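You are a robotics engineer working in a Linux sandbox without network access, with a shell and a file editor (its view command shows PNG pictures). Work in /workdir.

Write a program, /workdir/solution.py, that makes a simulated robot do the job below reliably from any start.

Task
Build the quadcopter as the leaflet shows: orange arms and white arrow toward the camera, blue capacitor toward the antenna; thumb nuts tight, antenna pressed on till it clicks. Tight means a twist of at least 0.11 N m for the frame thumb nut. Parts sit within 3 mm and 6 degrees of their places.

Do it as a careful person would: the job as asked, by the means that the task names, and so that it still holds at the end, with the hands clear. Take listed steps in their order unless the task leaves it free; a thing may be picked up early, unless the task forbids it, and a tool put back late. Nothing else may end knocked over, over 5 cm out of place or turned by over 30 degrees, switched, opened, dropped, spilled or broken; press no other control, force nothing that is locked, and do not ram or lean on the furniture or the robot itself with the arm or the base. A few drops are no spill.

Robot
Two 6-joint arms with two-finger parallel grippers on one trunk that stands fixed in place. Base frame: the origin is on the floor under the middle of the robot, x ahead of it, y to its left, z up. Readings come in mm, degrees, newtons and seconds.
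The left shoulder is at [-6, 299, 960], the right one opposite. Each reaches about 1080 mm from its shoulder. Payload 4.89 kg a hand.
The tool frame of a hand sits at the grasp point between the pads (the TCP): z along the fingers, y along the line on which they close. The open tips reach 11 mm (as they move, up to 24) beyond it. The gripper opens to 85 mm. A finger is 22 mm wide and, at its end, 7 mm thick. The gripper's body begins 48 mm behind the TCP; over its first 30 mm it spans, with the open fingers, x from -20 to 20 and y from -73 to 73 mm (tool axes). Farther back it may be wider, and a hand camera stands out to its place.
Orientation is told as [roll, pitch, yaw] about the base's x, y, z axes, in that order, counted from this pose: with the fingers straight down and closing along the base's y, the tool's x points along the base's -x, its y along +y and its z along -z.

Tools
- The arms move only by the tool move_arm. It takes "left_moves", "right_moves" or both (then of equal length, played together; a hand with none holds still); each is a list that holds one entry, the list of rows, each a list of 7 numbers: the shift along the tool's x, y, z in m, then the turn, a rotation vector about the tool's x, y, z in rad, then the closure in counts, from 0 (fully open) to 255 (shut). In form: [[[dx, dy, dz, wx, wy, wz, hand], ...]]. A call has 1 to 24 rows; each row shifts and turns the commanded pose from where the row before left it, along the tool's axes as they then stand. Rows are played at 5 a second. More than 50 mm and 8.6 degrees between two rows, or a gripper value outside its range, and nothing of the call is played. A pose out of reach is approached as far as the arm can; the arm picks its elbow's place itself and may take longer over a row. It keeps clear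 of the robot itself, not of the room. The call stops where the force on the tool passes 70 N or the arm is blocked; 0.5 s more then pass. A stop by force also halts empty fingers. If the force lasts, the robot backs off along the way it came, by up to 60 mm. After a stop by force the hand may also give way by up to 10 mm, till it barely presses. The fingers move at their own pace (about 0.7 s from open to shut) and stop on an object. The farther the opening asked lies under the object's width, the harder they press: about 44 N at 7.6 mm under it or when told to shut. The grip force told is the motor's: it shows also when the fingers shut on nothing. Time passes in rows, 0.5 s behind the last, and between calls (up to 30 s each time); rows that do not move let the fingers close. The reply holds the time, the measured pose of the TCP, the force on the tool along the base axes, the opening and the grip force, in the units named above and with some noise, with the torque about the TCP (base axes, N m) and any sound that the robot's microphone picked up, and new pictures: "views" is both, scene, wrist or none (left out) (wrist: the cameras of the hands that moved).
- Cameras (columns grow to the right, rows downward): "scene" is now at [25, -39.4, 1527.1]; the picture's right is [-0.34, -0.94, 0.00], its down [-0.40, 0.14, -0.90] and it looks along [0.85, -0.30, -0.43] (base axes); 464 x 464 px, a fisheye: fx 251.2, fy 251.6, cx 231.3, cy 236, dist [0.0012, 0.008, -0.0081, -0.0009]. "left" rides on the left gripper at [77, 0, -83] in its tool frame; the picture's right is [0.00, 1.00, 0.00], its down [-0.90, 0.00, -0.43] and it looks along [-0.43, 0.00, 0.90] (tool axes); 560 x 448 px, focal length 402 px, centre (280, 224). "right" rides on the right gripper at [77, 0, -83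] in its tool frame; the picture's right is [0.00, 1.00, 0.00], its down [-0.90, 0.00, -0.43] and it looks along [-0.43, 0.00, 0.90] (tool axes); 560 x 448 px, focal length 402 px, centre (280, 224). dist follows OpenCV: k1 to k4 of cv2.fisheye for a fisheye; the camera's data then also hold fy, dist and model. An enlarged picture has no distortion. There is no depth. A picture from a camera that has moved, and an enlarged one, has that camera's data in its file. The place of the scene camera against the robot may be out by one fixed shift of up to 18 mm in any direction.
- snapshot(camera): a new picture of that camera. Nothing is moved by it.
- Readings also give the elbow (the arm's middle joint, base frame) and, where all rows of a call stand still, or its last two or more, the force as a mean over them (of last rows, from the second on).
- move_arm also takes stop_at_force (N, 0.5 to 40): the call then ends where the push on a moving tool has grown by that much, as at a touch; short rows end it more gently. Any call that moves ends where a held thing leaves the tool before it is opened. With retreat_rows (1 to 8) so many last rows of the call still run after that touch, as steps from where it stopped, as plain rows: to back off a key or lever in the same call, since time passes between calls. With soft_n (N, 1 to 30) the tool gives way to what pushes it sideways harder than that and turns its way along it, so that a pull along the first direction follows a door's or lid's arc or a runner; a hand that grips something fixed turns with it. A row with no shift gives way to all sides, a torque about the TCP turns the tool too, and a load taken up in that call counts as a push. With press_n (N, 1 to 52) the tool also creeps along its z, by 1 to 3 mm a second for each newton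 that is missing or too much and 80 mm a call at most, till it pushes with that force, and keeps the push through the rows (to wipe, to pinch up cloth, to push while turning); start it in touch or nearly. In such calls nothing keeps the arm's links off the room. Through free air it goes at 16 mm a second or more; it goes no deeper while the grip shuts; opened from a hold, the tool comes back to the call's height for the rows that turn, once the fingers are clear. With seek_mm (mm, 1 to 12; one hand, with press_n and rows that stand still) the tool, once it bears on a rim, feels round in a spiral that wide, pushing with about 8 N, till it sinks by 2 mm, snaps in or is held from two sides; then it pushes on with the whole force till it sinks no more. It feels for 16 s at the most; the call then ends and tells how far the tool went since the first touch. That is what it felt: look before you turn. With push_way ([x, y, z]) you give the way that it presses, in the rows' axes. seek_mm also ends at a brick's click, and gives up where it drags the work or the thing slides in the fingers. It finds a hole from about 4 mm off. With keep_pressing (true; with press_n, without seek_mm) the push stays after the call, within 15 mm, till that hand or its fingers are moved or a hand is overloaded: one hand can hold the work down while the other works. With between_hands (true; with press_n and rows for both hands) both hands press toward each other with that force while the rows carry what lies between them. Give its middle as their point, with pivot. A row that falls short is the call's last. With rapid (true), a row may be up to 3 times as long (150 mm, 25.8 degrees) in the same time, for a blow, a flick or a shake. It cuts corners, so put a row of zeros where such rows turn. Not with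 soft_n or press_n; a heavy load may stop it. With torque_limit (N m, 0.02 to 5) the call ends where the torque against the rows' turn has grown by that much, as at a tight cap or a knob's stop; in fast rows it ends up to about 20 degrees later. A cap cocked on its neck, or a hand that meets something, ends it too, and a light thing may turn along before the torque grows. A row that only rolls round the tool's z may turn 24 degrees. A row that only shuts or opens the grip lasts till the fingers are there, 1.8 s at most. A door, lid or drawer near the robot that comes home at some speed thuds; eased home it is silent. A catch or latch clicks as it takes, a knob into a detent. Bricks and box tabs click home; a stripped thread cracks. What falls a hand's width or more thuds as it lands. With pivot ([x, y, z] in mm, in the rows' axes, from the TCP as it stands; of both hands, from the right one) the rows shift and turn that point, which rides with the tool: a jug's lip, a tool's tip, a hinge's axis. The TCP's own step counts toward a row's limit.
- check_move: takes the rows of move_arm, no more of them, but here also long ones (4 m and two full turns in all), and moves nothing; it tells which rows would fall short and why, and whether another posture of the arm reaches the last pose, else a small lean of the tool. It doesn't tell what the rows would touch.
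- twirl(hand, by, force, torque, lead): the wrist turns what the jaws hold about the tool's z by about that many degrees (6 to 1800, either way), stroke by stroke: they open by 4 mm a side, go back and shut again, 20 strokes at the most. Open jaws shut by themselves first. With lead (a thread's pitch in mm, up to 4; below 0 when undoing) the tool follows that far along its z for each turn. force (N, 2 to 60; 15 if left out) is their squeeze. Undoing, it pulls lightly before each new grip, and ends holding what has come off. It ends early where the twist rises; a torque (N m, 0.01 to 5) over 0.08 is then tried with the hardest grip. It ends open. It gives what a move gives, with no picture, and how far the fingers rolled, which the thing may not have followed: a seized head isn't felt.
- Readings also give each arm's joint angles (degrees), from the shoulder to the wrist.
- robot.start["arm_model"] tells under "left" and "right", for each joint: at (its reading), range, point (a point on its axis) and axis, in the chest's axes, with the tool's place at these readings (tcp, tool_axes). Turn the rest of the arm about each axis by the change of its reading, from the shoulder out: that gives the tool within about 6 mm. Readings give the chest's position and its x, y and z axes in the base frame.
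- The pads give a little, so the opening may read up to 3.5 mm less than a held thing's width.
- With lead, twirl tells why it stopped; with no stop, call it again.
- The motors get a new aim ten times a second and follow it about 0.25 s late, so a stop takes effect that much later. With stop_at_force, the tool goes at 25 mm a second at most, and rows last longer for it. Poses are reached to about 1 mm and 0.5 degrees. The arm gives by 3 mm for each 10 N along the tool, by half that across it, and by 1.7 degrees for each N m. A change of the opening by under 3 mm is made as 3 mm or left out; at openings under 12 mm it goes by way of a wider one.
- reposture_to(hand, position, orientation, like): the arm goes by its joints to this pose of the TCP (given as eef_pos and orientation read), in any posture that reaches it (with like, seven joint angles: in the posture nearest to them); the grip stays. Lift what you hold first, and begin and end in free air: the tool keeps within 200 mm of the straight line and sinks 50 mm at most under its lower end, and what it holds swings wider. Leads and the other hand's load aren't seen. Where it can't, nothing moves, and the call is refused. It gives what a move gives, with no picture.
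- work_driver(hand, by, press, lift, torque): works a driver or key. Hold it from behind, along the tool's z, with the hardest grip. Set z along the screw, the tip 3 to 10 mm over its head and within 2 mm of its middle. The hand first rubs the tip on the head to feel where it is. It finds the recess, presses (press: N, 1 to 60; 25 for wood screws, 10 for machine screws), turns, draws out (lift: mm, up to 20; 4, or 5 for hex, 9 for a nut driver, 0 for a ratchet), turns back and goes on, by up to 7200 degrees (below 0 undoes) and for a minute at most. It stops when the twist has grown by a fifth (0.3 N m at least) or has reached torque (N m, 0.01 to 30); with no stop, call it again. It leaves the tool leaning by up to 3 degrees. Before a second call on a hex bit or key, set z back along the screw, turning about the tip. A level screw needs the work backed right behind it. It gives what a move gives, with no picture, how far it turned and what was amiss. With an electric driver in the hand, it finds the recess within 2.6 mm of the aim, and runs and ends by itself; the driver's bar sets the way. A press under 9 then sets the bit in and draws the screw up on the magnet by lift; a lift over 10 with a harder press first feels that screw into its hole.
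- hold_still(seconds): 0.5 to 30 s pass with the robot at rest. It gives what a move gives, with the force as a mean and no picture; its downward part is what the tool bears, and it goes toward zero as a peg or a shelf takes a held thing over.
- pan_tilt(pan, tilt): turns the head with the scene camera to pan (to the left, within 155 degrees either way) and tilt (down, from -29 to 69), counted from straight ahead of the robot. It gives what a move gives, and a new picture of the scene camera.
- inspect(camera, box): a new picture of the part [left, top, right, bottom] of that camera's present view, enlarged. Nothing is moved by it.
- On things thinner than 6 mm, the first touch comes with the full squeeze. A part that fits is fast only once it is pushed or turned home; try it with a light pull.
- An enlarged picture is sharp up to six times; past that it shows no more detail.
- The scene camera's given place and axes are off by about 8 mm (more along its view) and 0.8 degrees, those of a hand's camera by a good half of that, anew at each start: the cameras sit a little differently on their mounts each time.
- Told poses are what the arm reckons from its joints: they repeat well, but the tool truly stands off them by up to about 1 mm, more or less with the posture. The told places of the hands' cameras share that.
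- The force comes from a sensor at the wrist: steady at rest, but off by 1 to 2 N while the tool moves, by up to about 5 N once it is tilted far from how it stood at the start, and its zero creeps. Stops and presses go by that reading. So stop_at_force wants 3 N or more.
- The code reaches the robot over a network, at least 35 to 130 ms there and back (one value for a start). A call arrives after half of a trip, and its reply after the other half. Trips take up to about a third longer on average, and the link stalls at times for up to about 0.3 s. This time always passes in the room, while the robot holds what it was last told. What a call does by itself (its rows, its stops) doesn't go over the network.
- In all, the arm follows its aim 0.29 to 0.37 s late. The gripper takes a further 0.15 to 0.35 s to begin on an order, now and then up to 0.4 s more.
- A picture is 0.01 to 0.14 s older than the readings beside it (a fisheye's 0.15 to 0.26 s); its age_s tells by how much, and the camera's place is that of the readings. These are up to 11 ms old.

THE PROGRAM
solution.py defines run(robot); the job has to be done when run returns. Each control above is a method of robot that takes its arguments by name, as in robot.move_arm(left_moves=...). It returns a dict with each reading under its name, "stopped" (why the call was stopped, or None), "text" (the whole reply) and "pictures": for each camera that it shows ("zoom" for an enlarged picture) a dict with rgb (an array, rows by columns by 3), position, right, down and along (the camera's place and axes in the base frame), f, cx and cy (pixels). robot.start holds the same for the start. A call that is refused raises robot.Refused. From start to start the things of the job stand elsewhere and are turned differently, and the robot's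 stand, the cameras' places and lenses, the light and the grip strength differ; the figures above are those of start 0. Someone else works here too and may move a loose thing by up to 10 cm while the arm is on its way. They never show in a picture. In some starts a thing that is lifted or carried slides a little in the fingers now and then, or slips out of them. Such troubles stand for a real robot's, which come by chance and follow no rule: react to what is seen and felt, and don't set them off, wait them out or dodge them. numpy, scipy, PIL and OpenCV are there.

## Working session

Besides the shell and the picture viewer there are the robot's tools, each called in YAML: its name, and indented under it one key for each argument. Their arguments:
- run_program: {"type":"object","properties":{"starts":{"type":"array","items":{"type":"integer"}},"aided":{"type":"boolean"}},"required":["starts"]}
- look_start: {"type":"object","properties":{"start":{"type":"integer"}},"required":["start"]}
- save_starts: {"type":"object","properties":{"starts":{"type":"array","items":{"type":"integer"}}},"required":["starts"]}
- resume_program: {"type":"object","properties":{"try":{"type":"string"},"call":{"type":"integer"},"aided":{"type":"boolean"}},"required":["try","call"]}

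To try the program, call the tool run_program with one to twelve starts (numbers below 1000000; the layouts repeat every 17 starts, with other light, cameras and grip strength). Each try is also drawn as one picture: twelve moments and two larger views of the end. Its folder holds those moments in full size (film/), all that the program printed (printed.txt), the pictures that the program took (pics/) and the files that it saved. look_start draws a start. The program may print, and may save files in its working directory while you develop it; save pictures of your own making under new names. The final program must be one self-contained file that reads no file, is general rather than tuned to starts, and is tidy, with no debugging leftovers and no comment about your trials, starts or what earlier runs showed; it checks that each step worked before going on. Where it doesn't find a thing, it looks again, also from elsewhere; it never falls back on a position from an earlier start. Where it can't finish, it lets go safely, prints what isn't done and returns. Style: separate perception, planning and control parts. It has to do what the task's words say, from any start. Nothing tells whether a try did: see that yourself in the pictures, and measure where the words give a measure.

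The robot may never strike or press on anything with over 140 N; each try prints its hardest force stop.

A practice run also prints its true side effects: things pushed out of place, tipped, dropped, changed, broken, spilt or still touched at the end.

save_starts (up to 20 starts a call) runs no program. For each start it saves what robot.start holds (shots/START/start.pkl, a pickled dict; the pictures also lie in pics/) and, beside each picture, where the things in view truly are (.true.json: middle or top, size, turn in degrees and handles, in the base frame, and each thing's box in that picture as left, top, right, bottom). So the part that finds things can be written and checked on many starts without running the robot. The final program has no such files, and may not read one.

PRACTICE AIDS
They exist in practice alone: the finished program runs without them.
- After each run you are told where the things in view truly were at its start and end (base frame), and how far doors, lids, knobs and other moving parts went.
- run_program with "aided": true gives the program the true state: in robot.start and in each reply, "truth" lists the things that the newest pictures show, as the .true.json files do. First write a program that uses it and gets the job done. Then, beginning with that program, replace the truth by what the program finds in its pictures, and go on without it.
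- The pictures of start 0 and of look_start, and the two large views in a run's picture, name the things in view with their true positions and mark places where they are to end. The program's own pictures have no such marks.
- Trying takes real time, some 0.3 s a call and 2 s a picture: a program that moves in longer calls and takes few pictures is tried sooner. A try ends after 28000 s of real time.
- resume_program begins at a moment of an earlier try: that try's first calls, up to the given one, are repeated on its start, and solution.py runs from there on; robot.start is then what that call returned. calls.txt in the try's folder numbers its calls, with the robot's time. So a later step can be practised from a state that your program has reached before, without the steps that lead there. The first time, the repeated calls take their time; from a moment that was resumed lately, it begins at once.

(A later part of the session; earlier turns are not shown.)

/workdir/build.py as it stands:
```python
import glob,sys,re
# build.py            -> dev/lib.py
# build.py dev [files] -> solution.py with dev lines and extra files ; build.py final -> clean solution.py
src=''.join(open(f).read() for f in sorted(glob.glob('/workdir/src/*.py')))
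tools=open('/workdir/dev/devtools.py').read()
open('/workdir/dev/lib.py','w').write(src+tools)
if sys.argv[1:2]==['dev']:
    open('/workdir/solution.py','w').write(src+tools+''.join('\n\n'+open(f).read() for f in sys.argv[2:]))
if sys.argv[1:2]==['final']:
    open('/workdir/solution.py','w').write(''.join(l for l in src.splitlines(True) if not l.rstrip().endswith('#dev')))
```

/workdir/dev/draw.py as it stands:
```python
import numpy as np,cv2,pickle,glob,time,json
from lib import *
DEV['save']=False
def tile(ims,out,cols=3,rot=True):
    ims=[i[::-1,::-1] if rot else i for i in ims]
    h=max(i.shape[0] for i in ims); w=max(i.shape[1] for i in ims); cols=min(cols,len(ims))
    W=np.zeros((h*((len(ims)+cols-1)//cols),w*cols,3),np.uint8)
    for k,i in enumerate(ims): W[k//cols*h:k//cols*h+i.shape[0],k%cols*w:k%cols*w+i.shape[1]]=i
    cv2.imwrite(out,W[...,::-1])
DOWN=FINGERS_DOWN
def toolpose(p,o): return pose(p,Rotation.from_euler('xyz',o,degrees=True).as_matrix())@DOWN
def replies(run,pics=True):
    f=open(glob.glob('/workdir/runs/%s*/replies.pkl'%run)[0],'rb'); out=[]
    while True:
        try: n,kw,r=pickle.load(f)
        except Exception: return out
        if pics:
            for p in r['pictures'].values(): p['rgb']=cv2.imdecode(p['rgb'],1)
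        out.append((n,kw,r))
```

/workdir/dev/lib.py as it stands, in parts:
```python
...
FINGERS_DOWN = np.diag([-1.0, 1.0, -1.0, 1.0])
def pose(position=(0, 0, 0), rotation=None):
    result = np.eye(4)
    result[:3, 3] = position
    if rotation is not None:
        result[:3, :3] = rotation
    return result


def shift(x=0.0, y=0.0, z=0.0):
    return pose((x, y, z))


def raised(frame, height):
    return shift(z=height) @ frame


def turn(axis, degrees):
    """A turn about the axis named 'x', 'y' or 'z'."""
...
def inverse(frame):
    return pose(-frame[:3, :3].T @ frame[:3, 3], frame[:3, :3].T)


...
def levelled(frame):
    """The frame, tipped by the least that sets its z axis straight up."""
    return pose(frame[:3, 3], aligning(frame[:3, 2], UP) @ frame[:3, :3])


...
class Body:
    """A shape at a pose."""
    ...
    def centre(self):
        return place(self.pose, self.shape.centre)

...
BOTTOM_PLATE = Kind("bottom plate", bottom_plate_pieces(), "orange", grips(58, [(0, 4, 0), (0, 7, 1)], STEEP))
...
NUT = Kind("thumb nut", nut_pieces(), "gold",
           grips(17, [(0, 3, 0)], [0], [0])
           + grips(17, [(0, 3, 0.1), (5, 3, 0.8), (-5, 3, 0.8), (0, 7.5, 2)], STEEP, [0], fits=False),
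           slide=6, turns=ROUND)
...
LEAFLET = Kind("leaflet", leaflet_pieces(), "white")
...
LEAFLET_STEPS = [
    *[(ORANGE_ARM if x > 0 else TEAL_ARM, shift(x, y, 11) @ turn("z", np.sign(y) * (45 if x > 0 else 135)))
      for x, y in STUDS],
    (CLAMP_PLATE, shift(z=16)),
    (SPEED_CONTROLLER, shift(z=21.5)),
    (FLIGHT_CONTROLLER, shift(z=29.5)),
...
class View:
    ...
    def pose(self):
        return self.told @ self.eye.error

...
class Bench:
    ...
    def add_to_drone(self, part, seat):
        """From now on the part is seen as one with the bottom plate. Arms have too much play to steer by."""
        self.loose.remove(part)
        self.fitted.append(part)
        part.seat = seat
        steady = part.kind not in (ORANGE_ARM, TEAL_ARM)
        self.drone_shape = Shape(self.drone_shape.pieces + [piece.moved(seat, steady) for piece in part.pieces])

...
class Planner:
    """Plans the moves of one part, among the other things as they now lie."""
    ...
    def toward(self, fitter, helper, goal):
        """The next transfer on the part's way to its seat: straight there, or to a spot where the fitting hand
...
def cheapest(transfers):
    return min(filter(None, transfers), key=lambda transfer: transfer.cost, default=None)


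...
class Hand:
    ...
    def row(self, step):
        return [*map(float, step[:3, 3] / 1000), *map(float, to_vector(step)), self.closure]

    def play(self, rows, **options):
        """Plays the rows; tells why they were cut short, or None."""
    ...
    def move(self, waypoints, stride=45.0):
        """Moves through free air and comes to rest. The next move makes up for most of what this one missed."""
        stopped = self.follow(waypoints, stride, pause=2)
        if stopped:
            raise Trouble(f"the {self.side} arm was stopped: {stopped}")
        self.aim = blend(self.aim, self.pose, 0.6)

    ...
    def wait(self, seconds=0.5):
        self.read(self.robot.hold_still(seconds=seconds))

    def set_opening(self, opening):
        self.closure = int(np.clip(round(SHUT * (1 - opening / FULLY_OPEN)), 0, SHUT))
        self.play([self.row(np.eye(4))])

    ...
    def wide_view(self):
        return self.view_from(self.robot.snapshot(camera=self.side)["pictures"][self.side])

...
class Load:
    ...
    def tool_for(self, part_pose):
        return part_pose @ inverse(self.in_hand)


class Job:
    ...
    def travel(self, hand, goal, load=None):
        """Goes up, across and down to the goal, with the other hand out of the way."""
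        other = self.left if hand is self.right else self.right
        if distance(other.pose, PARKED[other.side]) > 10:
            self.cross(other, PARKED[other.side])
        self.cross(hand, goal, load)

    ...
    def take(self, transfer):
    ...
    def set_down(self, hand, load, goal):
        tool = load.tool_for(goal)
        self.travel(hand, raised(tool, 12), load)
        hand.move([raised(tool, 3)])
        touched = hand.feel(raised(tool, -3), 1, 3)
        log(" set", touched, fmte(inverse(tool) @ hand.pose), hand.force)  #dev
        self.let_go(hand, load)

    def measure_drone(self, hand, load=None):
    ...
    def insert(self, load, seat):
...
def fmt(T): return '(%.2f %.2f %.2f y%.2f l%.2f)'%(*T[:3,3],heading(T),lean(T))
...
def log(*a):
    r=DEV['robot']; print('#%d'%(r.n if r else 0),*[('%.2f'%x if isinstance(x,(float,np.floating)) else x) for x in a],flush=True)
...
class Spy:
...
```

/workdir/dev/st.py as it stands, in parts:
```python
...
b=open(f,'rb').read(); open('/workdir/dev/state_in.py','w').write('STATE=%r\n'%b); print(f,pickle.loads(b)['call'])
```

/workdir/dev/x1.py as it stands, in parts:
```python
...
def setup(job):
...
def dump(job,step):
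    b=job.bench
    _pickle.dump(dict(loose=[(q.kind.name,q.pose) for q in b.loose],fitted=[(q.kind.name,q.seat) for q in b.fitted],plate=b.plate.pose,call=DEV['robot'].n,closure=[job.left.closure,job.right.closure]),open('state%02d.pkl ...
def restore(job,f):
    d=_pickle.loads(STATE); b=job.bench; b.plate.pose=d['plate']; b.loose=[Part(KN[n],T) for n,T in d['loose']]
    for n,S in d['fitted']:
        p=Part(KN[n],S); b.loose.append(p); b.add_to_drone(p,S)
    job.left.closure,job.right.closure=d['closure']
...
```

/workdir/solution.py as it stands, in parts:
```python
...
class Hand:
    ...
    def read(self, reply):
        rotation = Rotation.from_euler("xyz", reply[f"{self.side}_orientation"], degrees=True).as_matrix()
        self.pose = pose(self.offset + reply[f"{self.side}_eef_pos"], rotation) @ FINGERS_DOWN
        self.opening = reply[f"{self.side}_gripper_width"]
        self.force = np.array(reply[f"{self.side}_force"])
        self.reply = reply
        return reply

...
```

View /workdir/pics/a.png

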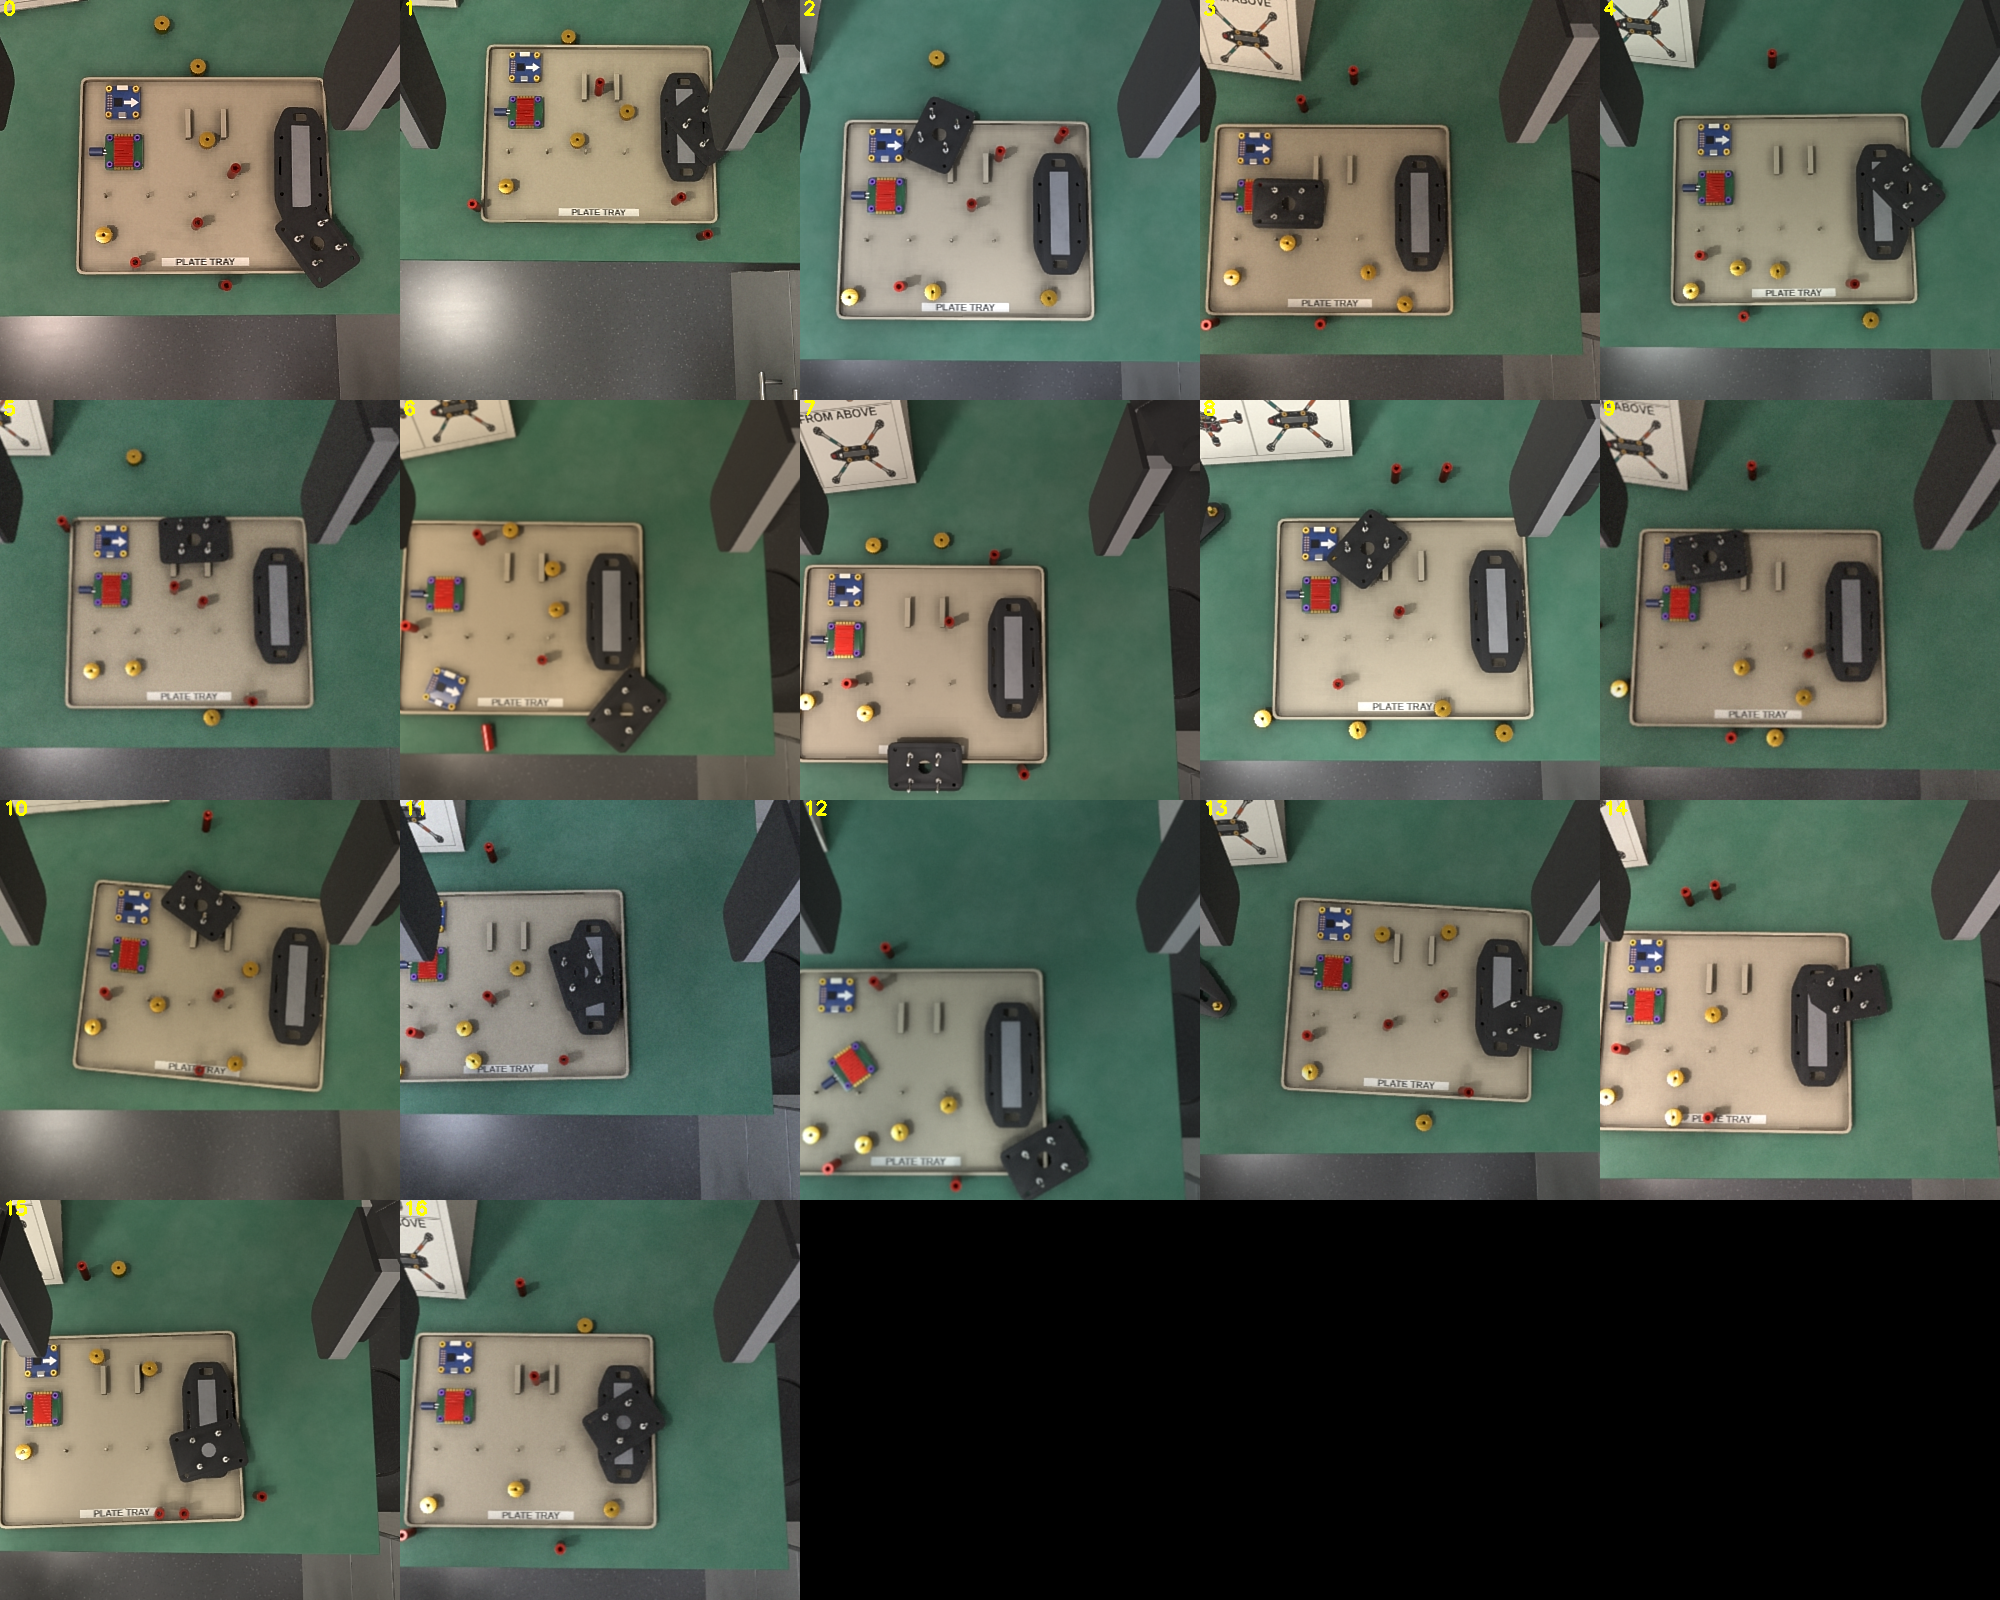

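View /workdir/pics/b.png

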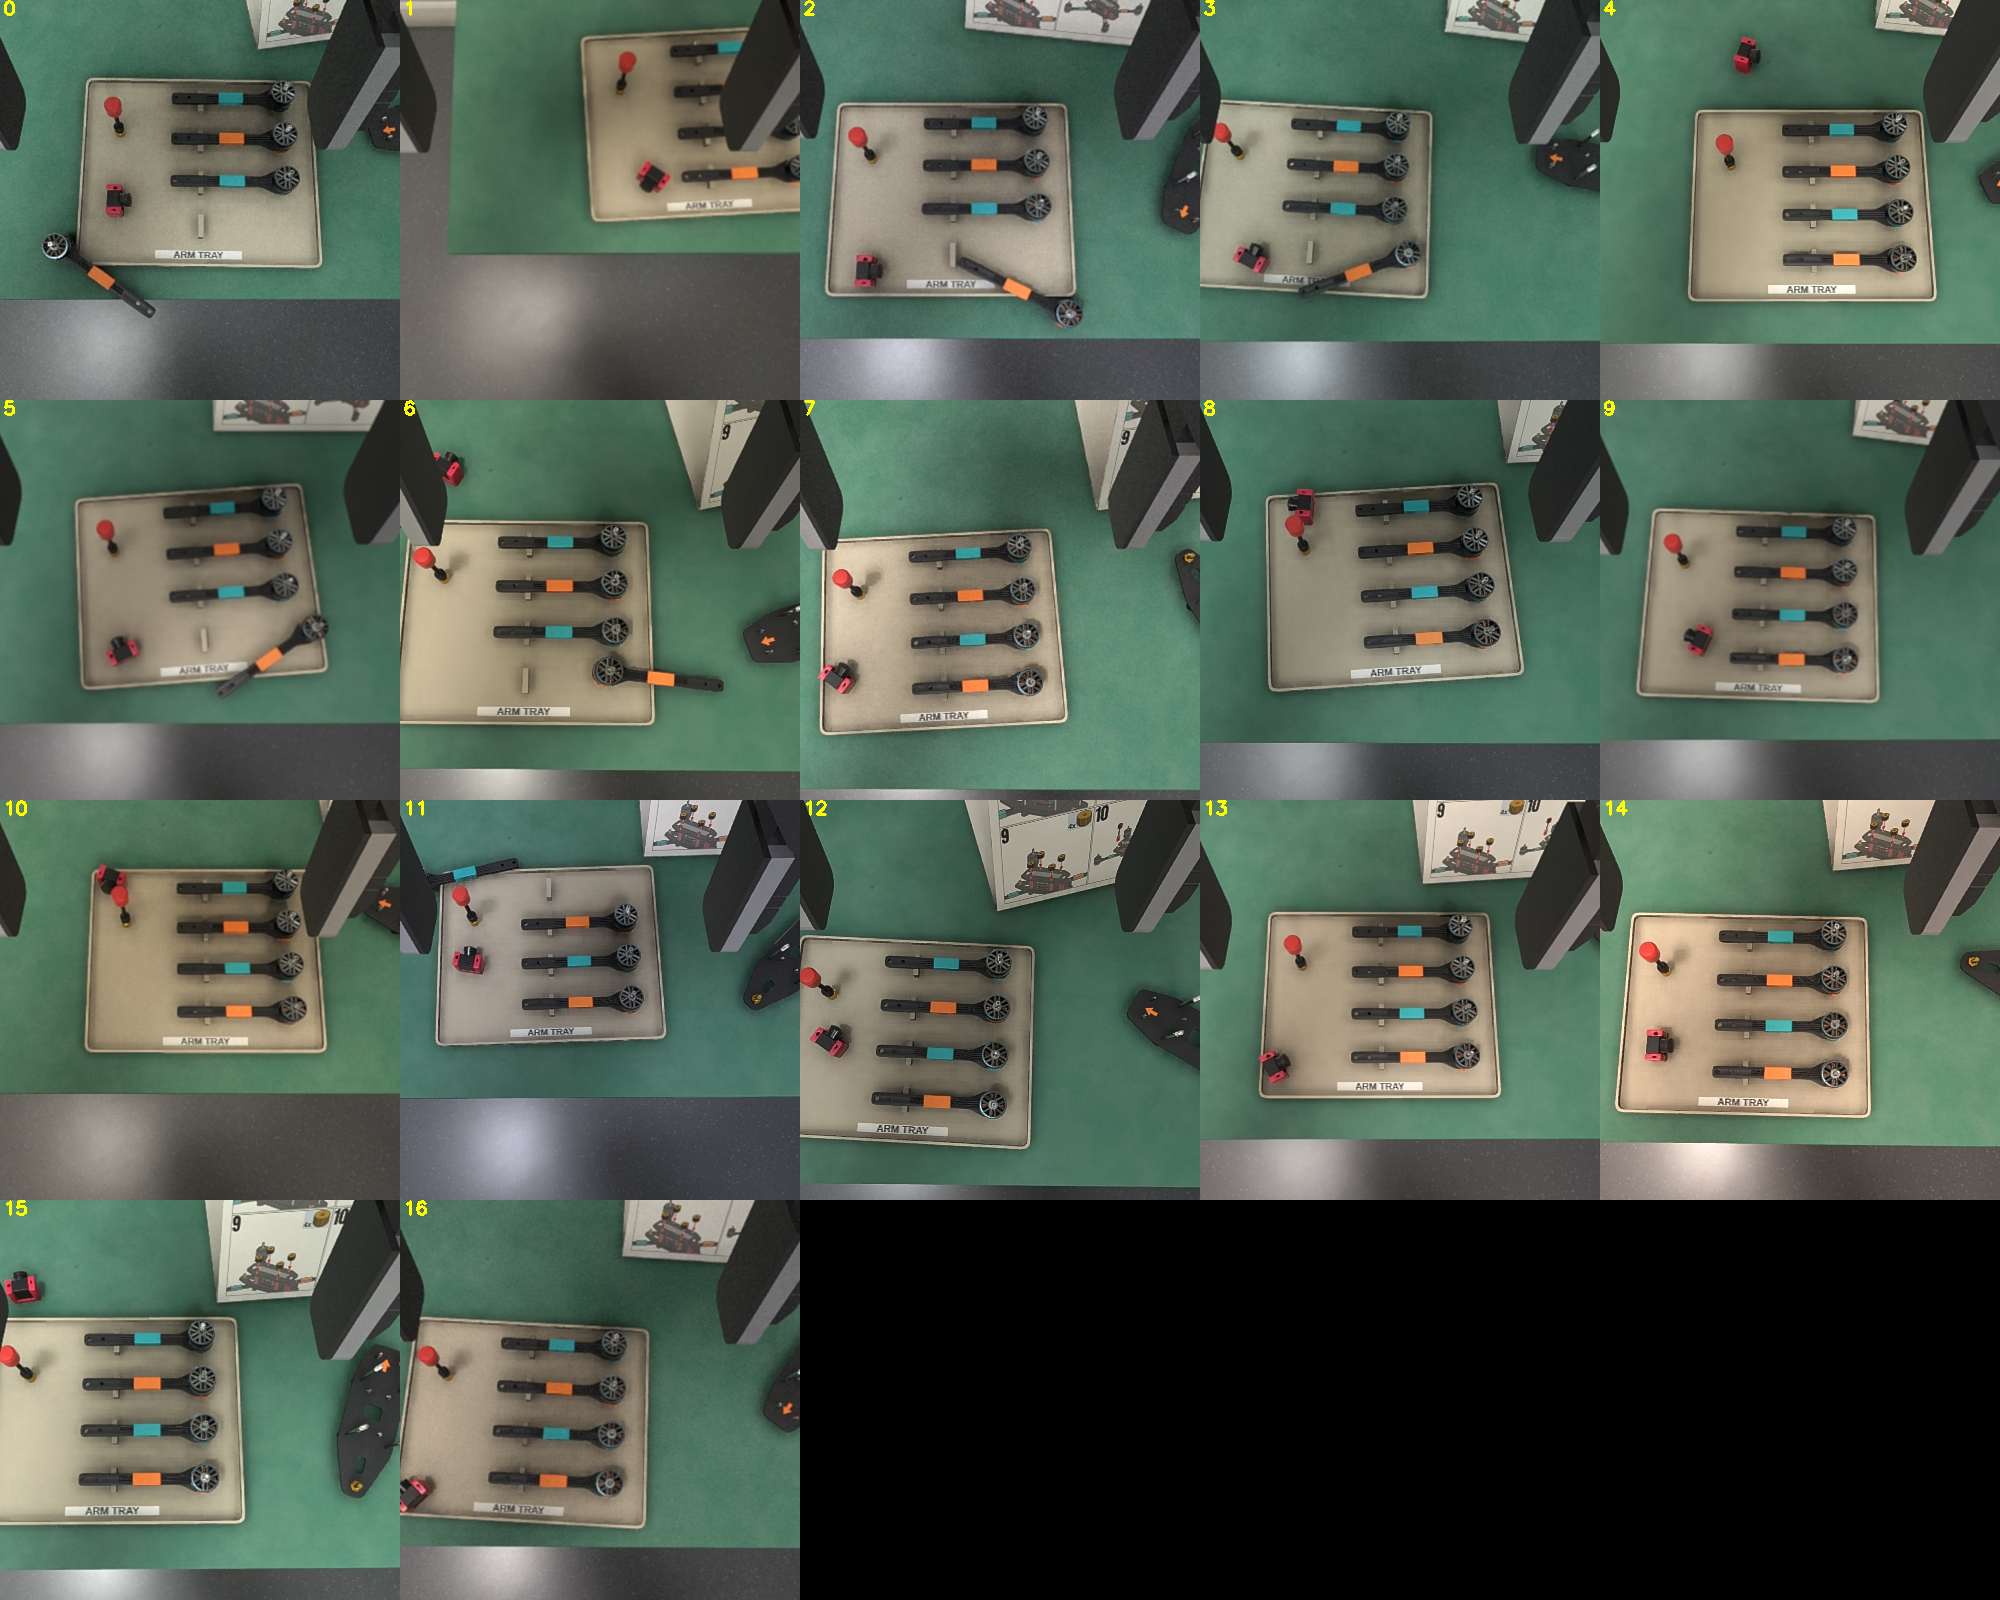

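```bash
cd /workdir && cut -c1-260 runs/015_start0/printed.txt; echo; cut -c1-420 runs/014_start0/printed.txt | tail -30; tail -12 runs/014_start0/calls.txt; ls -la --time-style=full-iso runs/004_start*/calls.txt runs/005_start*/calls.txt | awk '{print $7,$9}'
```

```text
#1 open [825.4, -237.6, 819.3] -25.20 [0.09, -0.22, -0.49] [0.07, 0.04, -0.03] 26.00 
#3 open [825.5, -237.3, 817.5] -25.20 [0.01, -0.36, -0.48] [0.07, 0.03, 0.0] 26.00 
#6 shut [825.5, -237.4, 817.5] -25.10 [-0.11, -0.49, -0.37] [0.04, 0.0, -0.01] 17.20 [([843.0, -279.0, 767.0], 85.0), ([826.0, -237.0, 795.0], -116.0)]
#8 turn [825.6, -237.3, 817.5] -27.80 [-3.27, -0.87, 12.47] [0.0, 0.14, 0.03] 16.80 
#10 turn [825.7, -237.3, 817.4] -30.80 [-3.23, -0.44, 11.76] [-0.04, 0.09, 0.03] 17.20 
#13 turn [825.8, -237.2, 817.4] -33.90 [-3.16, -1.29, 11.58] [0.02, 0.12, 0.06] 17.20 [([843.0, -279.0, 767.0], 85.0), ([826.0, -237.0, 795.0], -123.0)]
#15 turn [826.0, -237.2, 817.4] -36.90 [-3.33, -1.15, 12.88] [0.08, 0.07, 0.04] 17.20 
#17 turn [826.0, -237.0, 817.3] -40.10 [-2.83, -0.72, 11.61] [-0.03, 0.17, 0.04] 17.20 
#20 turn [825.9, -237.0, 817.2] -42.90 [0.15, -1.49, 11.25] [0.01, 0.11, 0.07] 17.20 [([843.0, -279.0, 767.0], 85.0), ([826.0, -237.0, 795.0], -132.0)]
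#22 turn [826.0, -236.9, 817.2] -45.90 [0.14, -1.35, 11.71] [0.0, 0.13, 0.04] 17.20 
#24 turn [826.0, -236.9, 817.1] -49.00 [1.15, -0.38, 11.2] [0.06, 0.21, 0.1] 17.20 
#27 turn [826.1, -236.9, 817.1] -51.90 [-2.77, -0.64, 11.43] [-0.03, 0.07, 0.07] 17.20 [([843.0, -278.0, 767.0], 84.0), ([826.0, -237.0, 795.0], -140.0)]
#29 turn [826.1, -237.0, 817.0] -54.80 [0.92, 1.49, 12.77] [-0.05, 0.06, 0.07] 17.20 
#31 turn [826.2, -236.9, 817.0] -57.80 [0.72, 0.62, 12.84] [0.0, 0.06, 0.09] 17.20 
#34 turn [826.2, -236.9, 816.9] -60.80 [-0.08, 0.23, 11.94] [0.17, -0.12, 0.09] 17.20 [([843.0, -279.0, 767.0], 84.0), ([826.0, -237.0, 795.0], -148.0)]
#36 turn [826.2, -236.9, 816.8] -63.90 [0.66, 0.76, 12.9] [0.02, 0.01, 0.08] 17.20 
#38 turn [826.2, -236.9, 816.8] -66.80 [0.75, 0.62, 11.96] [0.02, 0.0, 0.14] 17.20 
#41 turn [826.3, -236.9, 816.6] -69.60 [1.04, 0.48, 12.85] [0.1, 0.11, 0.12] 17.20 [([843.0, -279.0, 767.0], 84.0), ([826.0, -237.0, 795.0], -156.0)]
#43 turn [826.4, -236.9, 816.6] -72.90 [1.22, 1.03, 12.95] [0.04, 0.05, 0.11] 17.50 
#45 turn [826.4, -237.0, 816.5] -75.50 [1.14, 1.21, 11.86] [0.0, 0.05, 0.13] 17.50 
#48 turn [826.4, -237.0, 816.5] -78.80 [-0.09, 0.86, 12.59] [0.03, -0.13, 0.17] 17.50 [([843.0, -279.0, 767.0], 84.0), ([826.0, -237.0, 795.0], -164.0)]
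#50 turn [826.4, -236.9, 816.3] -81.80 [0.32, 0.79, 12.35] [0.03, 0.03, 0.13] 17.50 
#52 turn [826.4, -237.0, 816.1] -84.70 [0.69, 0.87, 12.53] [0.01, 0.03, 0.15] 18.00 
#55 turn [826.3, -237.1, 816.2] -87.70 [0.97, 1.06, 12.58] [0.0, 0.09, 0.13] 18.00 [([843.0, -279.0, 767.0], 84.0), ([826.0, -237.0, 795.0], -166.0)]
#57 turn [826.3, -237.0, 815.9] -91.00 [-0.55, -1.38, 12.61] [0.04, 0.05, 0.13] 18.00 
#60 open [826.5, -237.3, 812.7] -91.00 [0.23, 0.03, 7.14] [-0.05, -0.09, 0.01] 26.50 [([843.0, -279.0, 767.0], 84.0), ([826.0, -237.0, 795.0], -167.0)]

left_elbow: [10.9, 396.9, 1382.1]
right_eef_pos: [825.5, -238.2, 819.7]
right_orientation: [0.0, 0.0, -150.8]
right_force: [0.3, 0.2, -0.1]
right_mean force: [0.05, 0.28, -0.16]
right_wrist_torque: [0.01, 0.05, -0.04]
right_gripper_width: 26.0
right_grip_force: 0.2
right_joint angles: [3.5, 49.6, 0.
#4 [('bottom plate', [843.0, -279.0, 767.0], 87.0), ('frame thumb nut', [824.0, -238.0, 795.0], 119.0)]
#5 {'stopped': 'the twist at the wrist rose to the torque asked for', 'time': 781.7, 'right_eef_pos': [825.5, -237.6, 819.3], 'right_orientation': [0.2, 0.4, -25.2], 'right_force': [0.1, -0.1, -0.6], 'right_mean force': [0.07, -0.24, -0.48], 'right_wrist_torque': [0.04, 0.04, -0.03], 'right_gripper_width': 26.0, 'right_grip_force': 0.1, 'right_joint angles': [3.5, 49.8, 0.0, 66.4, 115.9, 89.7, 28.7], 'right_elbow': [
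#5 time: 781.7
left_eef_pos: [500.1, 419.6, 1018.8]
left_orientation: [0.0, 0.1, 0.0]
left_force: [0.1, -0.7, -0.6]
left_mean force: [0.2, -0.41, -0.45]
left_wrist_torque: [0.11, 0.02, -0.02]
left_gripper_width: 85.2
left_grip_force: 0.0
left_joint angles: [-17.7, -7.2, 0.0, 115.2, 107.9, 90.0, -17.7]
left_elbow: [10.9, 396.9, 1382.1]
right_eef_pos: [825.5, -237.6, 819.3]
right_orientation: [0.2, 0.4, -25.2]
right_force: [0.1, -0.1, -0.6]
right_mean force: [0.07, -0.24, -0.48]
right_wrist_torque: [0.04, 0.04, -0.03]
right_gripper_width: 26.0
right_grip_force: 0.1
right_joint angles: [3.5, 49.8, 0
#6 [('bottom plate', [843.0, -279.0, 767.0], 85.0), ('frame thumb nut', [826.0, -237.0, 795.0], -116.0)]
358 617.0 s move_arm
359 618.3 s move_arm
360 618.4 s inspect
361 620.3 s move_arm
362 621.8 s move_arm
363 623.7 s move_arm
364 686.3 s twirl
365 686.4 s inspect
366 747.3 s twirl
367 747.4 s inspect
368 781.7 s twirl
369 781.8 s inspect
00:00:00.000000000 runs/004_start0/calls.txt
00:00:00.000000000 runs/004_start1/calls.txt
00:00:00.000000000 runs/004_start2/calls.txt
00:00:00.000000000 runs/004_start3/calls.txt
00:00:00.000000000 runs/004_start4/calls.txt
00:00:00.000000000 runs/004_start5/calls.txt
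00:00:00.000000000 runs/004_start6/calls.txt
00:00:00.000000000 runs/004_start7/calls.txt
00:00:00.000000000 runs/004_start8/calls.txt
00:00:00.000000000 runs/005_start10/calls.txt
00:00:00.000000000 runs/005_start11/calls.txt
00:00:00.000000000 runs/005_start12/calls.txt
00:00:00.000000000 runs/005_start13/calls.txt
00:00:00.000000000 runs/005_start14/calls.txt
00:00:00.000000000 runs/005_start15/calls.txt
00:00:00.000000000 runs/005_start16/calls.txt
00:00:00.000000000 runs/005_start9/calls.txt
```

```bash
cd /workdir && python3 build.py && cat > dev/t17.py <<'E'
from draw import *
for run in ('015','013','014'):
    R=replies(run,False)
    for nm in ('move_arm','hold_still','inspect','twirl'):
        t=np.array([r['left_wrist_torque'] for n,k,r in R if n==nm and 'left_wrist_torque' in r and 'left_moves' not in k])
        if len(t): print(run,nm,len(t),t.mean(0).round(3),t.std(0).round(3))
        else: print(run,nm,[list(r.keys()) for n,k,r in R if n==nm][:1])
R=replies('015',False); print(R[9][2]['text'])
R=replies('014',False); print([ (k,{a:b for a,b in r.items() if a in('fingers rolled','strokes','stopped')}) for n,k,r in R if n=='twirl'])
R=replies('013',False); print([(r['right_wrist_torque'][2],r['right_orientation'][2]) for n,k,r in R if n=='move_arm'][-60:])
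E
python3 dev/t17.py
```

```text
015 move_arm 25 [ 0.074  0.022 -0.021] [0.016 0.02  0.005]
015 hold_still 26 [ 0.07   0.018 -0.017] [0.022 0.021 0.005]
015 inspect [['stopped', 'text', '2.80 times; it has an f, cx and cy of its own', 'truth', 'pictures']]
015 twirl []
013 move_arm 105 [ 0.05   0.022 -0.024] [0.036 0.041 0.006]
013 hold_still []
013 inspect [['stopped', 'text', '2.68 times; it has an f, cx and cy of its own', 'truth', 'pictures']]
013 twirl []
014 move_arm []
014 hold_still []
014 inspect [['stopped', 'text', '2.80 times; it has an f, cx and cy of its own', 'truth', 'pictures']]
014 twirl 3 [ 0.077  0.047 -0.017] [0.024 0.045 0.005]
time: 791.8
left_eef_pos: [499.8, 419.8, 1019.0]
left_orientation: [0.0, 0.0, 0.0]
left_force: [0.3, -0.3, -0.3]
left_wrist_torque: [0.07, 0.04, -0.01]
left_gripper_width: 85.2
left_grip_force: 0.1
left_joint angles: [-17.7, -7.2, 0.0, 115.2, 107.8, 90.0, -17.7]
left_elbow: [11.0, 397.0, 1381.9]
right_eef_pos: [825.7, -237.3, 817.4]
right_orientation: [0.1, 0.3, -30.6]
right_force: [-3.8, -0.3, 12.1]
right_still pressing with: 12
right_wrist_torque: [-0.04, 0.08, 0.09]
right_gripper_width: 17.2
right_grip_force: 44.2
right_joint angles: [3.6, 50.0, 0.0, 66.4, 116.1, 89.8, 34.2]
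right_elbow: [384.0, -393.1, 1233.1]
right joints allow a turn about the tool's z of: [140.0, -210.0]
chest position: [-0.4, 0.1, 960.0]
chest axes: [[1.0, 0.0, 0.0004], [0.0, 1.0, -0.0001], [-0.0004, 0.0001, 1.0]]
head pan, tilt: [-19.6, 25.3]
[({'hand': 'right', 'by': 1080, 'lead': 0.7, 'torque': 0.14}, {'stopped': None, 'fingers rolled': 1050.0, 'strokes': 7}), ({'hand': 'right', 'by': 1080, 'lead': 0.7, 'torque': 0.14}, {'stopped': None, 'fingers rolled': 900.0, 'strokes': 6}), ({'hand': 'right', 'by': 1080, 'lead': 0.7, 'torque': 0.14}, {'stopped': 'the twist at the wrist rose to the torque asked for', 'fingers rolled': 204.0, 'strokes': 4})]
[(-0.01, -60.2), (-0.03, -59.7), (-0.01, -60.2), (0.0, -59.7), (-0.01, -60.2), (-0.01, -60.2), (0.0, -60.2), (-0.02, -60.2), (-0.01, -60.2), (-0.03, -60.2), (-0.01, -14.7), (-0.01, -14.7), (-0.02, -15.2), (-0.03, -15.2), (-0.02, -14.7), (-0.02, -14.7), (-0.04, -14.7), (-0.01, 60.3), (0.0, 60.3), (0.01, 60.3), (-0.02, 60.3), (-0.02, 60.3), (-0.01, 60.3), (-0.02, 60.3), (-0.01, 60.3), (-0.04, 60.3), (-0.03, -1.9), (-0.03, -1.9), (-0.01, -1.9), (-0.01, -1.9), (-0.02, -1.9), (-0.03, -1.9), (-0.04, -1.9), (-0.02, 90.0), (-0.02, 90.0), (0.0, 90.0), (0.0, 90.0), (-0.01, 90.0), (-0.02, 90.0), (-0.02, 90.0), (0.0, 90.0), (-0.02, 90.0), (-0.01, 90.0), (-0.03, 90.0), (-0.01, 90.0), (0.0, 90.0), (-0.04, 90.0), (-0.02, 0.4), (-0.03, 0.4), (-0.03, -0.1), (-0.04, -0.1), (0.0, -0.1), (-0.03, 0.4), (-0.03, 0.4), (0.0, 0.4), (-0.03, 0.4), (-0.01, 0.4), (-0.03, -0.1), (-0.04, 0.4), (-0.02, 0.4)]
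```

```bash
cd /workdir && ls runs/013_start0/*.pkl && cat dev/st.py && python3 dev/st.py 013 13 && cat > dev/x4.py <<'E'
def roll_rows(hand,deg):
    n=int(abs(deg)/23.5)+1
    return [hand.row(turn('z',deg/n))]*n
def rollj(hand): return hand.reply[hand.side+'_joint angles'][-1]
def tz(hand): return hand.reply[hand.side+'_wrist_torque'][2]
def tru(robot):
    q=robot.inspect(camera='right',box=[180,220,380,380]); return [(t['name'][:6],t['centre'],t['yaw']) for t in q['truth'] if ('nut' in t['name'] and t['centre'][2]>780) or 'bottom' in t['name'] or 'ante' in t['name']]
def extra(hand): return [(k,v) for k,v in hand.reply.items() if not k.startswith(('left','right','chest','head','text','pictures','truth','time')) and v is not None]
def regrip(hand,z,to):
    hand.set_opening(25); hand.aim=hand.pose
    rows=[hand.row(shift(z=hand.pose[2,3]-z))]+roll_rows(hand,to-rollj(hand))+[hand.row(np.eye(4))]
    hand.play(rows); base=tz(hand); hand.set_opening(0); hand.aim=hand.pose
    return base
def screw(robot,hand,z_seat,h,run_down=True):
    turned=0
    for k in range(10 if run_down else 0):
        r0=rollj(hand); s=hand.play(roll_rows(hand,165-r0),press_n=8,torque_limit=0.09); turned+=rollj(hand)-r0
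        log('stroke',k,s,round(turned),'z',hand.pose[2,3]-z_seat,hand.pose[:2,3].round(1),hand.force,tz(hand),hand.opening,extra(hand),tru(robot) if k%2 or s else '')
        if s and turned>1200: break
        regrip(hand,z_seat+max(h-turned/360*0.7,0),-165)
    base=regrip(hand,z_seat,min(rollj(hand),60))
    for i in range(14):
        s=hand.play(roll_rows(hand,6)+[hand.row(np.eye(4))],press_n=8); t=[tz(hand)-base]; f=hand.force
        for j in range(2): hand.wait(); t.append(tz(hand)-base)
        log(' step',i,s,np.round(t,2),'z',hand.pose[2,3]-z_seat,f,hand.force,hand.opening,extra(hand),tru(robot) if i%3==0 else '')
        if np.mean(t)>0.145: break
    hand.set_opening(25); hand.aim=hand.pose; log(' end',base,tz(hand),hand.pose[2,3]-z_seat,tru(robot))
    hand.move([raised(hand.aim,25)],10)
def run(robot):
    robot=Spy(robot); job=Job(robot); setup(job); b=job.bench; R=job.right
    b.outline=np.array([[-1,0,700],[1,0,-1400],[0,1,-280],[0,-1,-850.]]); b.fixtures.append(Body(LEAFLET,shift(1135,-231,740)@turn('z',9)@shift(-96.5)))
    restore(job,None); R.closure=177; R.wide_view()
    t=[t for t in robot.truth if 'nut' in t['name']]
    z0=740+49+4+24.5
    screw(robot,R,z0,0,False)
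    nuts=[p for p in b.loose if p.kind is NUT]; p=min(nuts,key=lambda p:np.linalg.norm(p.centre[:2]-FIRST)); b.add_to_drone(p,LEAFLET_STEPS[13][1])
    b.plate.pose=shift(843,-279,767)@turn('z',85)@shift(*-BOTTOM_PLATE.centre)
    for step,(kind,seat) in enumerate(LEAFLET_STEPS):
        if step<len(b.fitted): continue
        dump(job,step); log('=== step',step,kind.name)
        while True:
            t=cheapest([Planner(b,p).toward(R,job.left,b.plate.pose@seat) for p in b.loose if p.kind is kind])
            log('plan',t.hand.side,t.final,t.cost,fmt(t.start),fmt(t.goal))
            load=job.take(t)
            if t.final: break
            job.set_down(t.hand,load,t.goal)
        seat=inverse(b.plate.pose)@t.goal
        h=job.insert(load,seat)
        if kind is NUT:
            if h>5.5: log('FAILED'); return
            screw(robot,R,z0,h)
        else:
            goal=load.tool_for(levelled(b.plate.pose)@seat)
            for f in (8,12,16,20,25,30):
                s=R.play([R.row(np.eye(4))]*5,press_n=f); R.aim=R.pose
                log('press',f,s,R.pose[2,3]-goal[2,3],R.force,R.opening,extra(R),tru(robot))
                if 'click' in R.reply['text']: log(R.reply['text'][-300:]); break
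            R.set_opening(30); R.aim=R.pose; R.move([raised(R.aim,40)],10); log(tru(robot))
        b.add_to_drone(t.part,seat)
    job.travel(R,shift(700,-279,950)@FINGERS_DOWN); job.measure_drone(R); R.wide_view()
E
grep -n "plan" runs/013_start0/printed.txt | tail -2
```

```text
runs/013_start0/nut.pkl
runs/013_start0/replies.pkl
runs/013_start0/shows.pkl
runs/013_start0/state08.pkl
runs/013_start0/state09.pkl
runs/013_start0/state10.pkl
runs/013_start0/state11.pkl
runs/013_start0/state12.pkl
runs/013_start0/state13.pkl
import sys,pickle,glob
f=glob.glob('/workdir/runs/%s*/state%s.pkl'%(sys.argv[1],sys.argv[2]))[0]
b=open(f,'rb').read(); open('/workdir/dev/state_in.py','w').write('STATE=%r\n'%b); print(f,pickle.loads(b)['call'])
/workdir/runs/013_start0/state13.pkl 117
62:#91 plan right True 0.78 (866.00 -691.00 753.02 y-2.00 l0.00) (845.59 -269.90 787.19 y90.04 l0.27) 0.47
77:#117 plan right True 0.00 (791.00 -475.00 744.05 y0.00 l0.00) (824.49 -237.83 789.84 y0.14 l0.33) 1.84
```

```bash
cd /workdir && echo "FIRST=(791,-475)" > dev/x5.py && python3 build.py dev dev/state_in.py dev/x1.py dev/x5.py dev/x4.py && python3 -c "import ast;ast.parse(open('solution.py').read())"
```

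```text
(no output)
```

resume_program:
  try: "014_start0"
  call: 369
  aided: true

```text
start 0: the program crashed; ended at 810 s after 28 calls; force stops 0; side effects: none; picture: runs/016_start0/film.png
truly, at the start (base frame, mm): bottom plate middle [908.0, -248.0, 767.0], turned 100.0 degrees; orange motor arm middle [727.0, 145.0, 763.0], turned 55.0 degrees; standoff middle [761.0, -511.0, 758.0], turned 23.0 degrees; orange motor arm middle [883.0, -1.0, 769.0], turned -91.0 degrees; standoff middle [860.0, -616.0, 758.0], turned 143.0 degrees; teal motor arm middle [833.0, 0.0, 769.0], turned -91.0 degrees; standoff middle [736.0, -604.0, 754.0], turned 167.0 degrees; teal motor arm middle [933.0, -2.0, 769.0], turned -91.0 degrees; standoff middle [802.0, -575.0, 758.0], turned 1.0 degrees; clamp plate middle [781.0, -703.0, 770.0], turned -147.0 degrees; speed controller board middle [885.0, -487.0, 749.0], turned -90.0 degrees; nose camera middle [811.0, 126.0, 757.0], turned -91.0 degrees; top plate middle [866.0, -691.0, 755.0], turned -2.0 degrees; frame thumb nut middle [791.0, -475.0, 750.0], turned -90.0 degrees; frame thumb nut middle [897.0, -588.0, 750.0], turned 162.0 degrees; tail antenna middle [897.0, 129.0, 780.0], turned -91.0 degrees
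truly, at the end (base frame, mm): bottom plate middle [843.0, -279.0, 767.0], turned 84.0 degrees; orange motor arm middle [904.0, -207.0, 765.0], turned 43.0 degrees; standoff middle [826.0, -237.0, 772.0], turned -23.0 degrees; orange motor arm middle [792.0, -201.0, 765.0], turned 133.0 degrees; teal motor arm middle [896.0, -341.0, 765.0], turned -47.0 degrees; teal motor arm middle [784.0, -334.0, 765.0], turned -138.0 degrees; clamp plate middle [844.0, -271.0, 768.0], turned -95.0 degrees; flight controller board middle [844.0, -271.0, 773.0], turned 84.0 degrees; nose camera middle [850.0, -205.0, 764.0], turned 85.0 degrees; top plate middle [843.0, -271.0, 788.0], turned 84.0 degrees; frame thumb nut middle [826.0, -237.0, 795.0], turned -149.0 degrees; tail antenna middle [897.0, 129.0, 780.0], turned -91.0 degrees; arm tray middle [851.0, 37.0, 747.0], turned -91.0 degrees; quadcopter leaflet middle [1135.0, -231.0, 873.0], turned -81.0 degrees; plate tray middle [861.0, -585.0, 748.0], turned -90.0 degrees
#8  step 0 None [0.15 0.08 0.06] z -0.03 [-1.4 -1.1  7.5] [-1.3 -1.   7.2] 16.80 [] [('bottom', [843.0, -279.0, 767.0], 85.0), ('frame ', [826.0, -237.0, 795.0], -121.0), ('tail a', [897.0, 129.0, 780.0], -91.0)]
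#11  step 1 None [0.2  0.08 0.06] z -0.03 [-1.9 -0.4  7.8] [-1.9 -0.6  7.9] 16.80 [] 
#14  step 2 None [0.19 0.08 0.07] z -0.03 [-1.8 -0.5  7.4] [-1.4 -0.5  7.4] 17.20 [] 
#18  step 3 None [0.23 0.11 0.09] z 0.07 [-1.6 -0.1  7.4] [-1.6 -0.4  7.5] 17.20 [] [('bottom', [843.0, -279.0, 767.0], 85.0), ('frame ', [826.0, -237.0, 795.0], -138.0), ('tail a', [897.0, 129.0, 780.0], -91.0)]
#21  step 4 None [0.18 0.11 0.09] z -0.03 [-2.  -0.9  7.8] [-1.8 -0.8  7.6] 17.20 [] 
#24  step 5 None [0.26 0.14 0.08] z -0.03 [ 0.3 -0.8  9.1] [ 0.3 -0.6  9.1] 17.20 [] 
#26  end -0.03 -0.03 -0.13 [('bottom', [843.0, -279.0, 767.0], 84.0), ('frame ', [826.0, -237.0, 795.0], -149.0), ('tail a', [897.0, 129.0, 780.0], -91.0)]
Traceback (most recent call last):
  File "solution.py", line 1507, in run
    screw(robot,R,z0,0,False)
    ~~~~~^^^^^^^^^^^^^^^^^^^^
  File "solution.py", line 1500, in screw
    hand.move([raised(hand.aim,25)],10)
    ~~~~~~~~~^^^^^^^^^^^^^^^^^^^^^^^^^^
  File "solution.py", line 1188, in move
    raise Trouble(f"the {self.side} arm was stopped: {stopped}")
<run_path>.Trouble: the right arm was stopped: the arm fell short
```

```bash
cd /workdir && cat > dev/t17.py <<'E'
from draw import *
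R=replies('015',False)
print([(n[0],r['right_wrist_torque'][2],r['right_orientation'][2]) for n,k,r in R[6:] if n!='inspect'])
R=replies('016',False)
for n,k,r in R[-5:]:
    if n!='inspect': print(n,k,r['right_eef_pos'],r['right_orientation'],r['stopped'],r['right_joint angles'])
print(R[-2][2]['text'])
E
python3 dev/t17.py
```

```text
[('m', 0.11, -27.7), ('h', 0.03, -27.8), ('m', 0.09, -30.6), ('h', 0.03, -30.8), ('m', 0.15, -33.7), ('h', 0.06, -33.9), ('m', 0.13, -36.7), ('h', 0.04, -36.9), ('m', 0.14, -39.9), ('h', 0.04, -40.1), ('m', 0.19, -42.6), ('h', 0.07, -42.9), ('m', 0.12, -45.7), ('h', 0.04, -45.9), ('m', 0.18, -48.6), ('h', 0.1, -49.0), ('m', 0.19, -51.6), ('h', 0.07, -51.9), ('m', 0.2, -54.6), ('h', 0.07, -54.8), ('m', 0.21, -57.5), ('h', 0.09, -57.8), ('m', 0.24, -60.5), ('h', 0.09, -60.8), ('m', 0.15, -63.7), ('h', 0.08, -63.9), ('m', 0.21, -66.7), ('h', 0.14, -66.8), ('m', 0.28, -69.4), ('h', 0.12, -69.6), ('m', 0.29, -72.6), ('h', 0.11, -72.9), ('m', 0.27, -75.2), ('h', 0.13, -75.5), ('m', 0.36, -78.4), ('h', 0.17, -78.8), ('m', 0.34, -81.5), ('h', 0.13, -81.8), ('m', 0.27, -84.4), ('h', 0.15, -84.7), ('m', 0.23, -87.5), ('h', 0.13, -87.7), ('m', 0.24, -90.8), ('h', 0.13, -91.0), ('m', 0.01, -91.0), ('h', 0.01, -91.0)]
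hold_still {'seconds': 0.5} [826.0, -237.0, 817.4] [0.2, 0.4, -61.2] None [3.5, 49.9, 0.0, 66.5, 116.4, 89.5, 64.6]
move_arm {'right_moves': [[[0.0, 0.0, 0.0, 0.0, 0.0, 0.0, 180]]]} [826.0, -236.9, 817.3] [0.2, 0.4, -61.2] None [3.5, 49.9, 0.0, 66.6, 116.4, 89.5, 64.7]
move_arm {'right_moves': [[[5.817716914964422e-05, 2.9088052920997144e-05, -0.00833307948759716, 0.0, 0.0, 0.0, 180], [5.817716914964422e-05, 2.9088052920883455e-05, -0.008333079487597046, 0.0, 0.0, 0.0, 180], [5.81771691497579e-05, 2.9088052920997144e-05, -0.008333079487597046, 0.0, 0.0, 0.0, 180], [0.0, 0.0, 0.0, 0.0, 0.0, 0.0, 180], [0.0, 0.0, 0.0, 0.0, 0.0, 0.0, 180]]]} [825.3, -237.2, 837.6] [0.2, 0.5, -61.2] None [3.5, 48.5, 0.0, 65.9, 114.4, 89.5, 64.6]
hold_still {'seconds': 0.5} [825.3, -237.2, 837.5] [0.2, 0.5, -61.2] None [3.5, 48.5, 0.0, 65.9, 114.4, 89.5, 64.6]
time: 808.9
left_eef_pos: [500.1, 419.6, 1018.8]
left_orientation: [0.0, 0.1, 0.0]
left_force: [-0.1, -0.6, -0.4]
left_mean force: [-0.1, -0.61, -0.53]
left_wrist_torque: [0.1, -0.01, -0.02]
left_gripper_width: 85.2
left_grip_force: 0.0
left_joint angles: [-17.7, -7.2, 0.0, 115.2, 107.8, 90.0, -17.7]
left_elbow: [10.9, 396.9, 1382.1]
right_eef_pos: [825.3, -237.2, 837.6]
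right_orientation: [0.2, 0.5, -61.2]
right_force: [0.3, 0.1, -0.3]
right_mean force: [0.23, 0.15, -0.33]
right_wrist_torque: [0.0, 0.07, -0.03]
right_gripper_width: 25.2
right_grip_force: 0.0
right_joint angles: [3.5, 48.5, 0.0, 65.9, 114.4, 89.5, 64.6]
right_elbow: [377.1, -393.9, 1241.9]
right joints allow a turn about the tool's z of: [110.0, -240.0]
chest position: [-0.0, -0.0, 960.0]
chest axes: [[1.0, 0.0, 0.0], [0.0, 1.0, 0.0], [0.0, 0.0, 1.0]]
head pan, tilt: [-19.6, 25.3]
```

```bash
cd /workdir && cat > dev/t17.py <<'E'
from draw import *
R=replies('016',False)
for n,k,r in R[1:]:
    if n!='inspect': print(n,r['time'],[x for x in k if x!='right_moves'],np.round(np.sum(k['right_moves'][0],0)[:3]*1000,1) if 'right_moves' in k else '',r['right_eef_pos'],r['right_force'],r['right_gripper_width'],[ (a,b) for a,b in r.items() if a.startswith('right') and 'press' in a])
E
python3 dev/t17.py
```

```text
Traceback (most recent call last):
  File "/workdir/dev/t17.py", line 4, in <module>
    if n!='inspect': print(n,r['time'],[x for x in k if x!='right_moves'],np.round(np.sum(k['right_moves'][0],0)[:3]*1000,1) if 'right_moves' in k else '',r['right_eef_pos'],r['right_force'],r['right_gripper_width'],[ (a,b) for a,b in r.items() if a.startswith('right') and 'press' in a])
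                             ~^^^^^^^^
KeyError: 'time'
```

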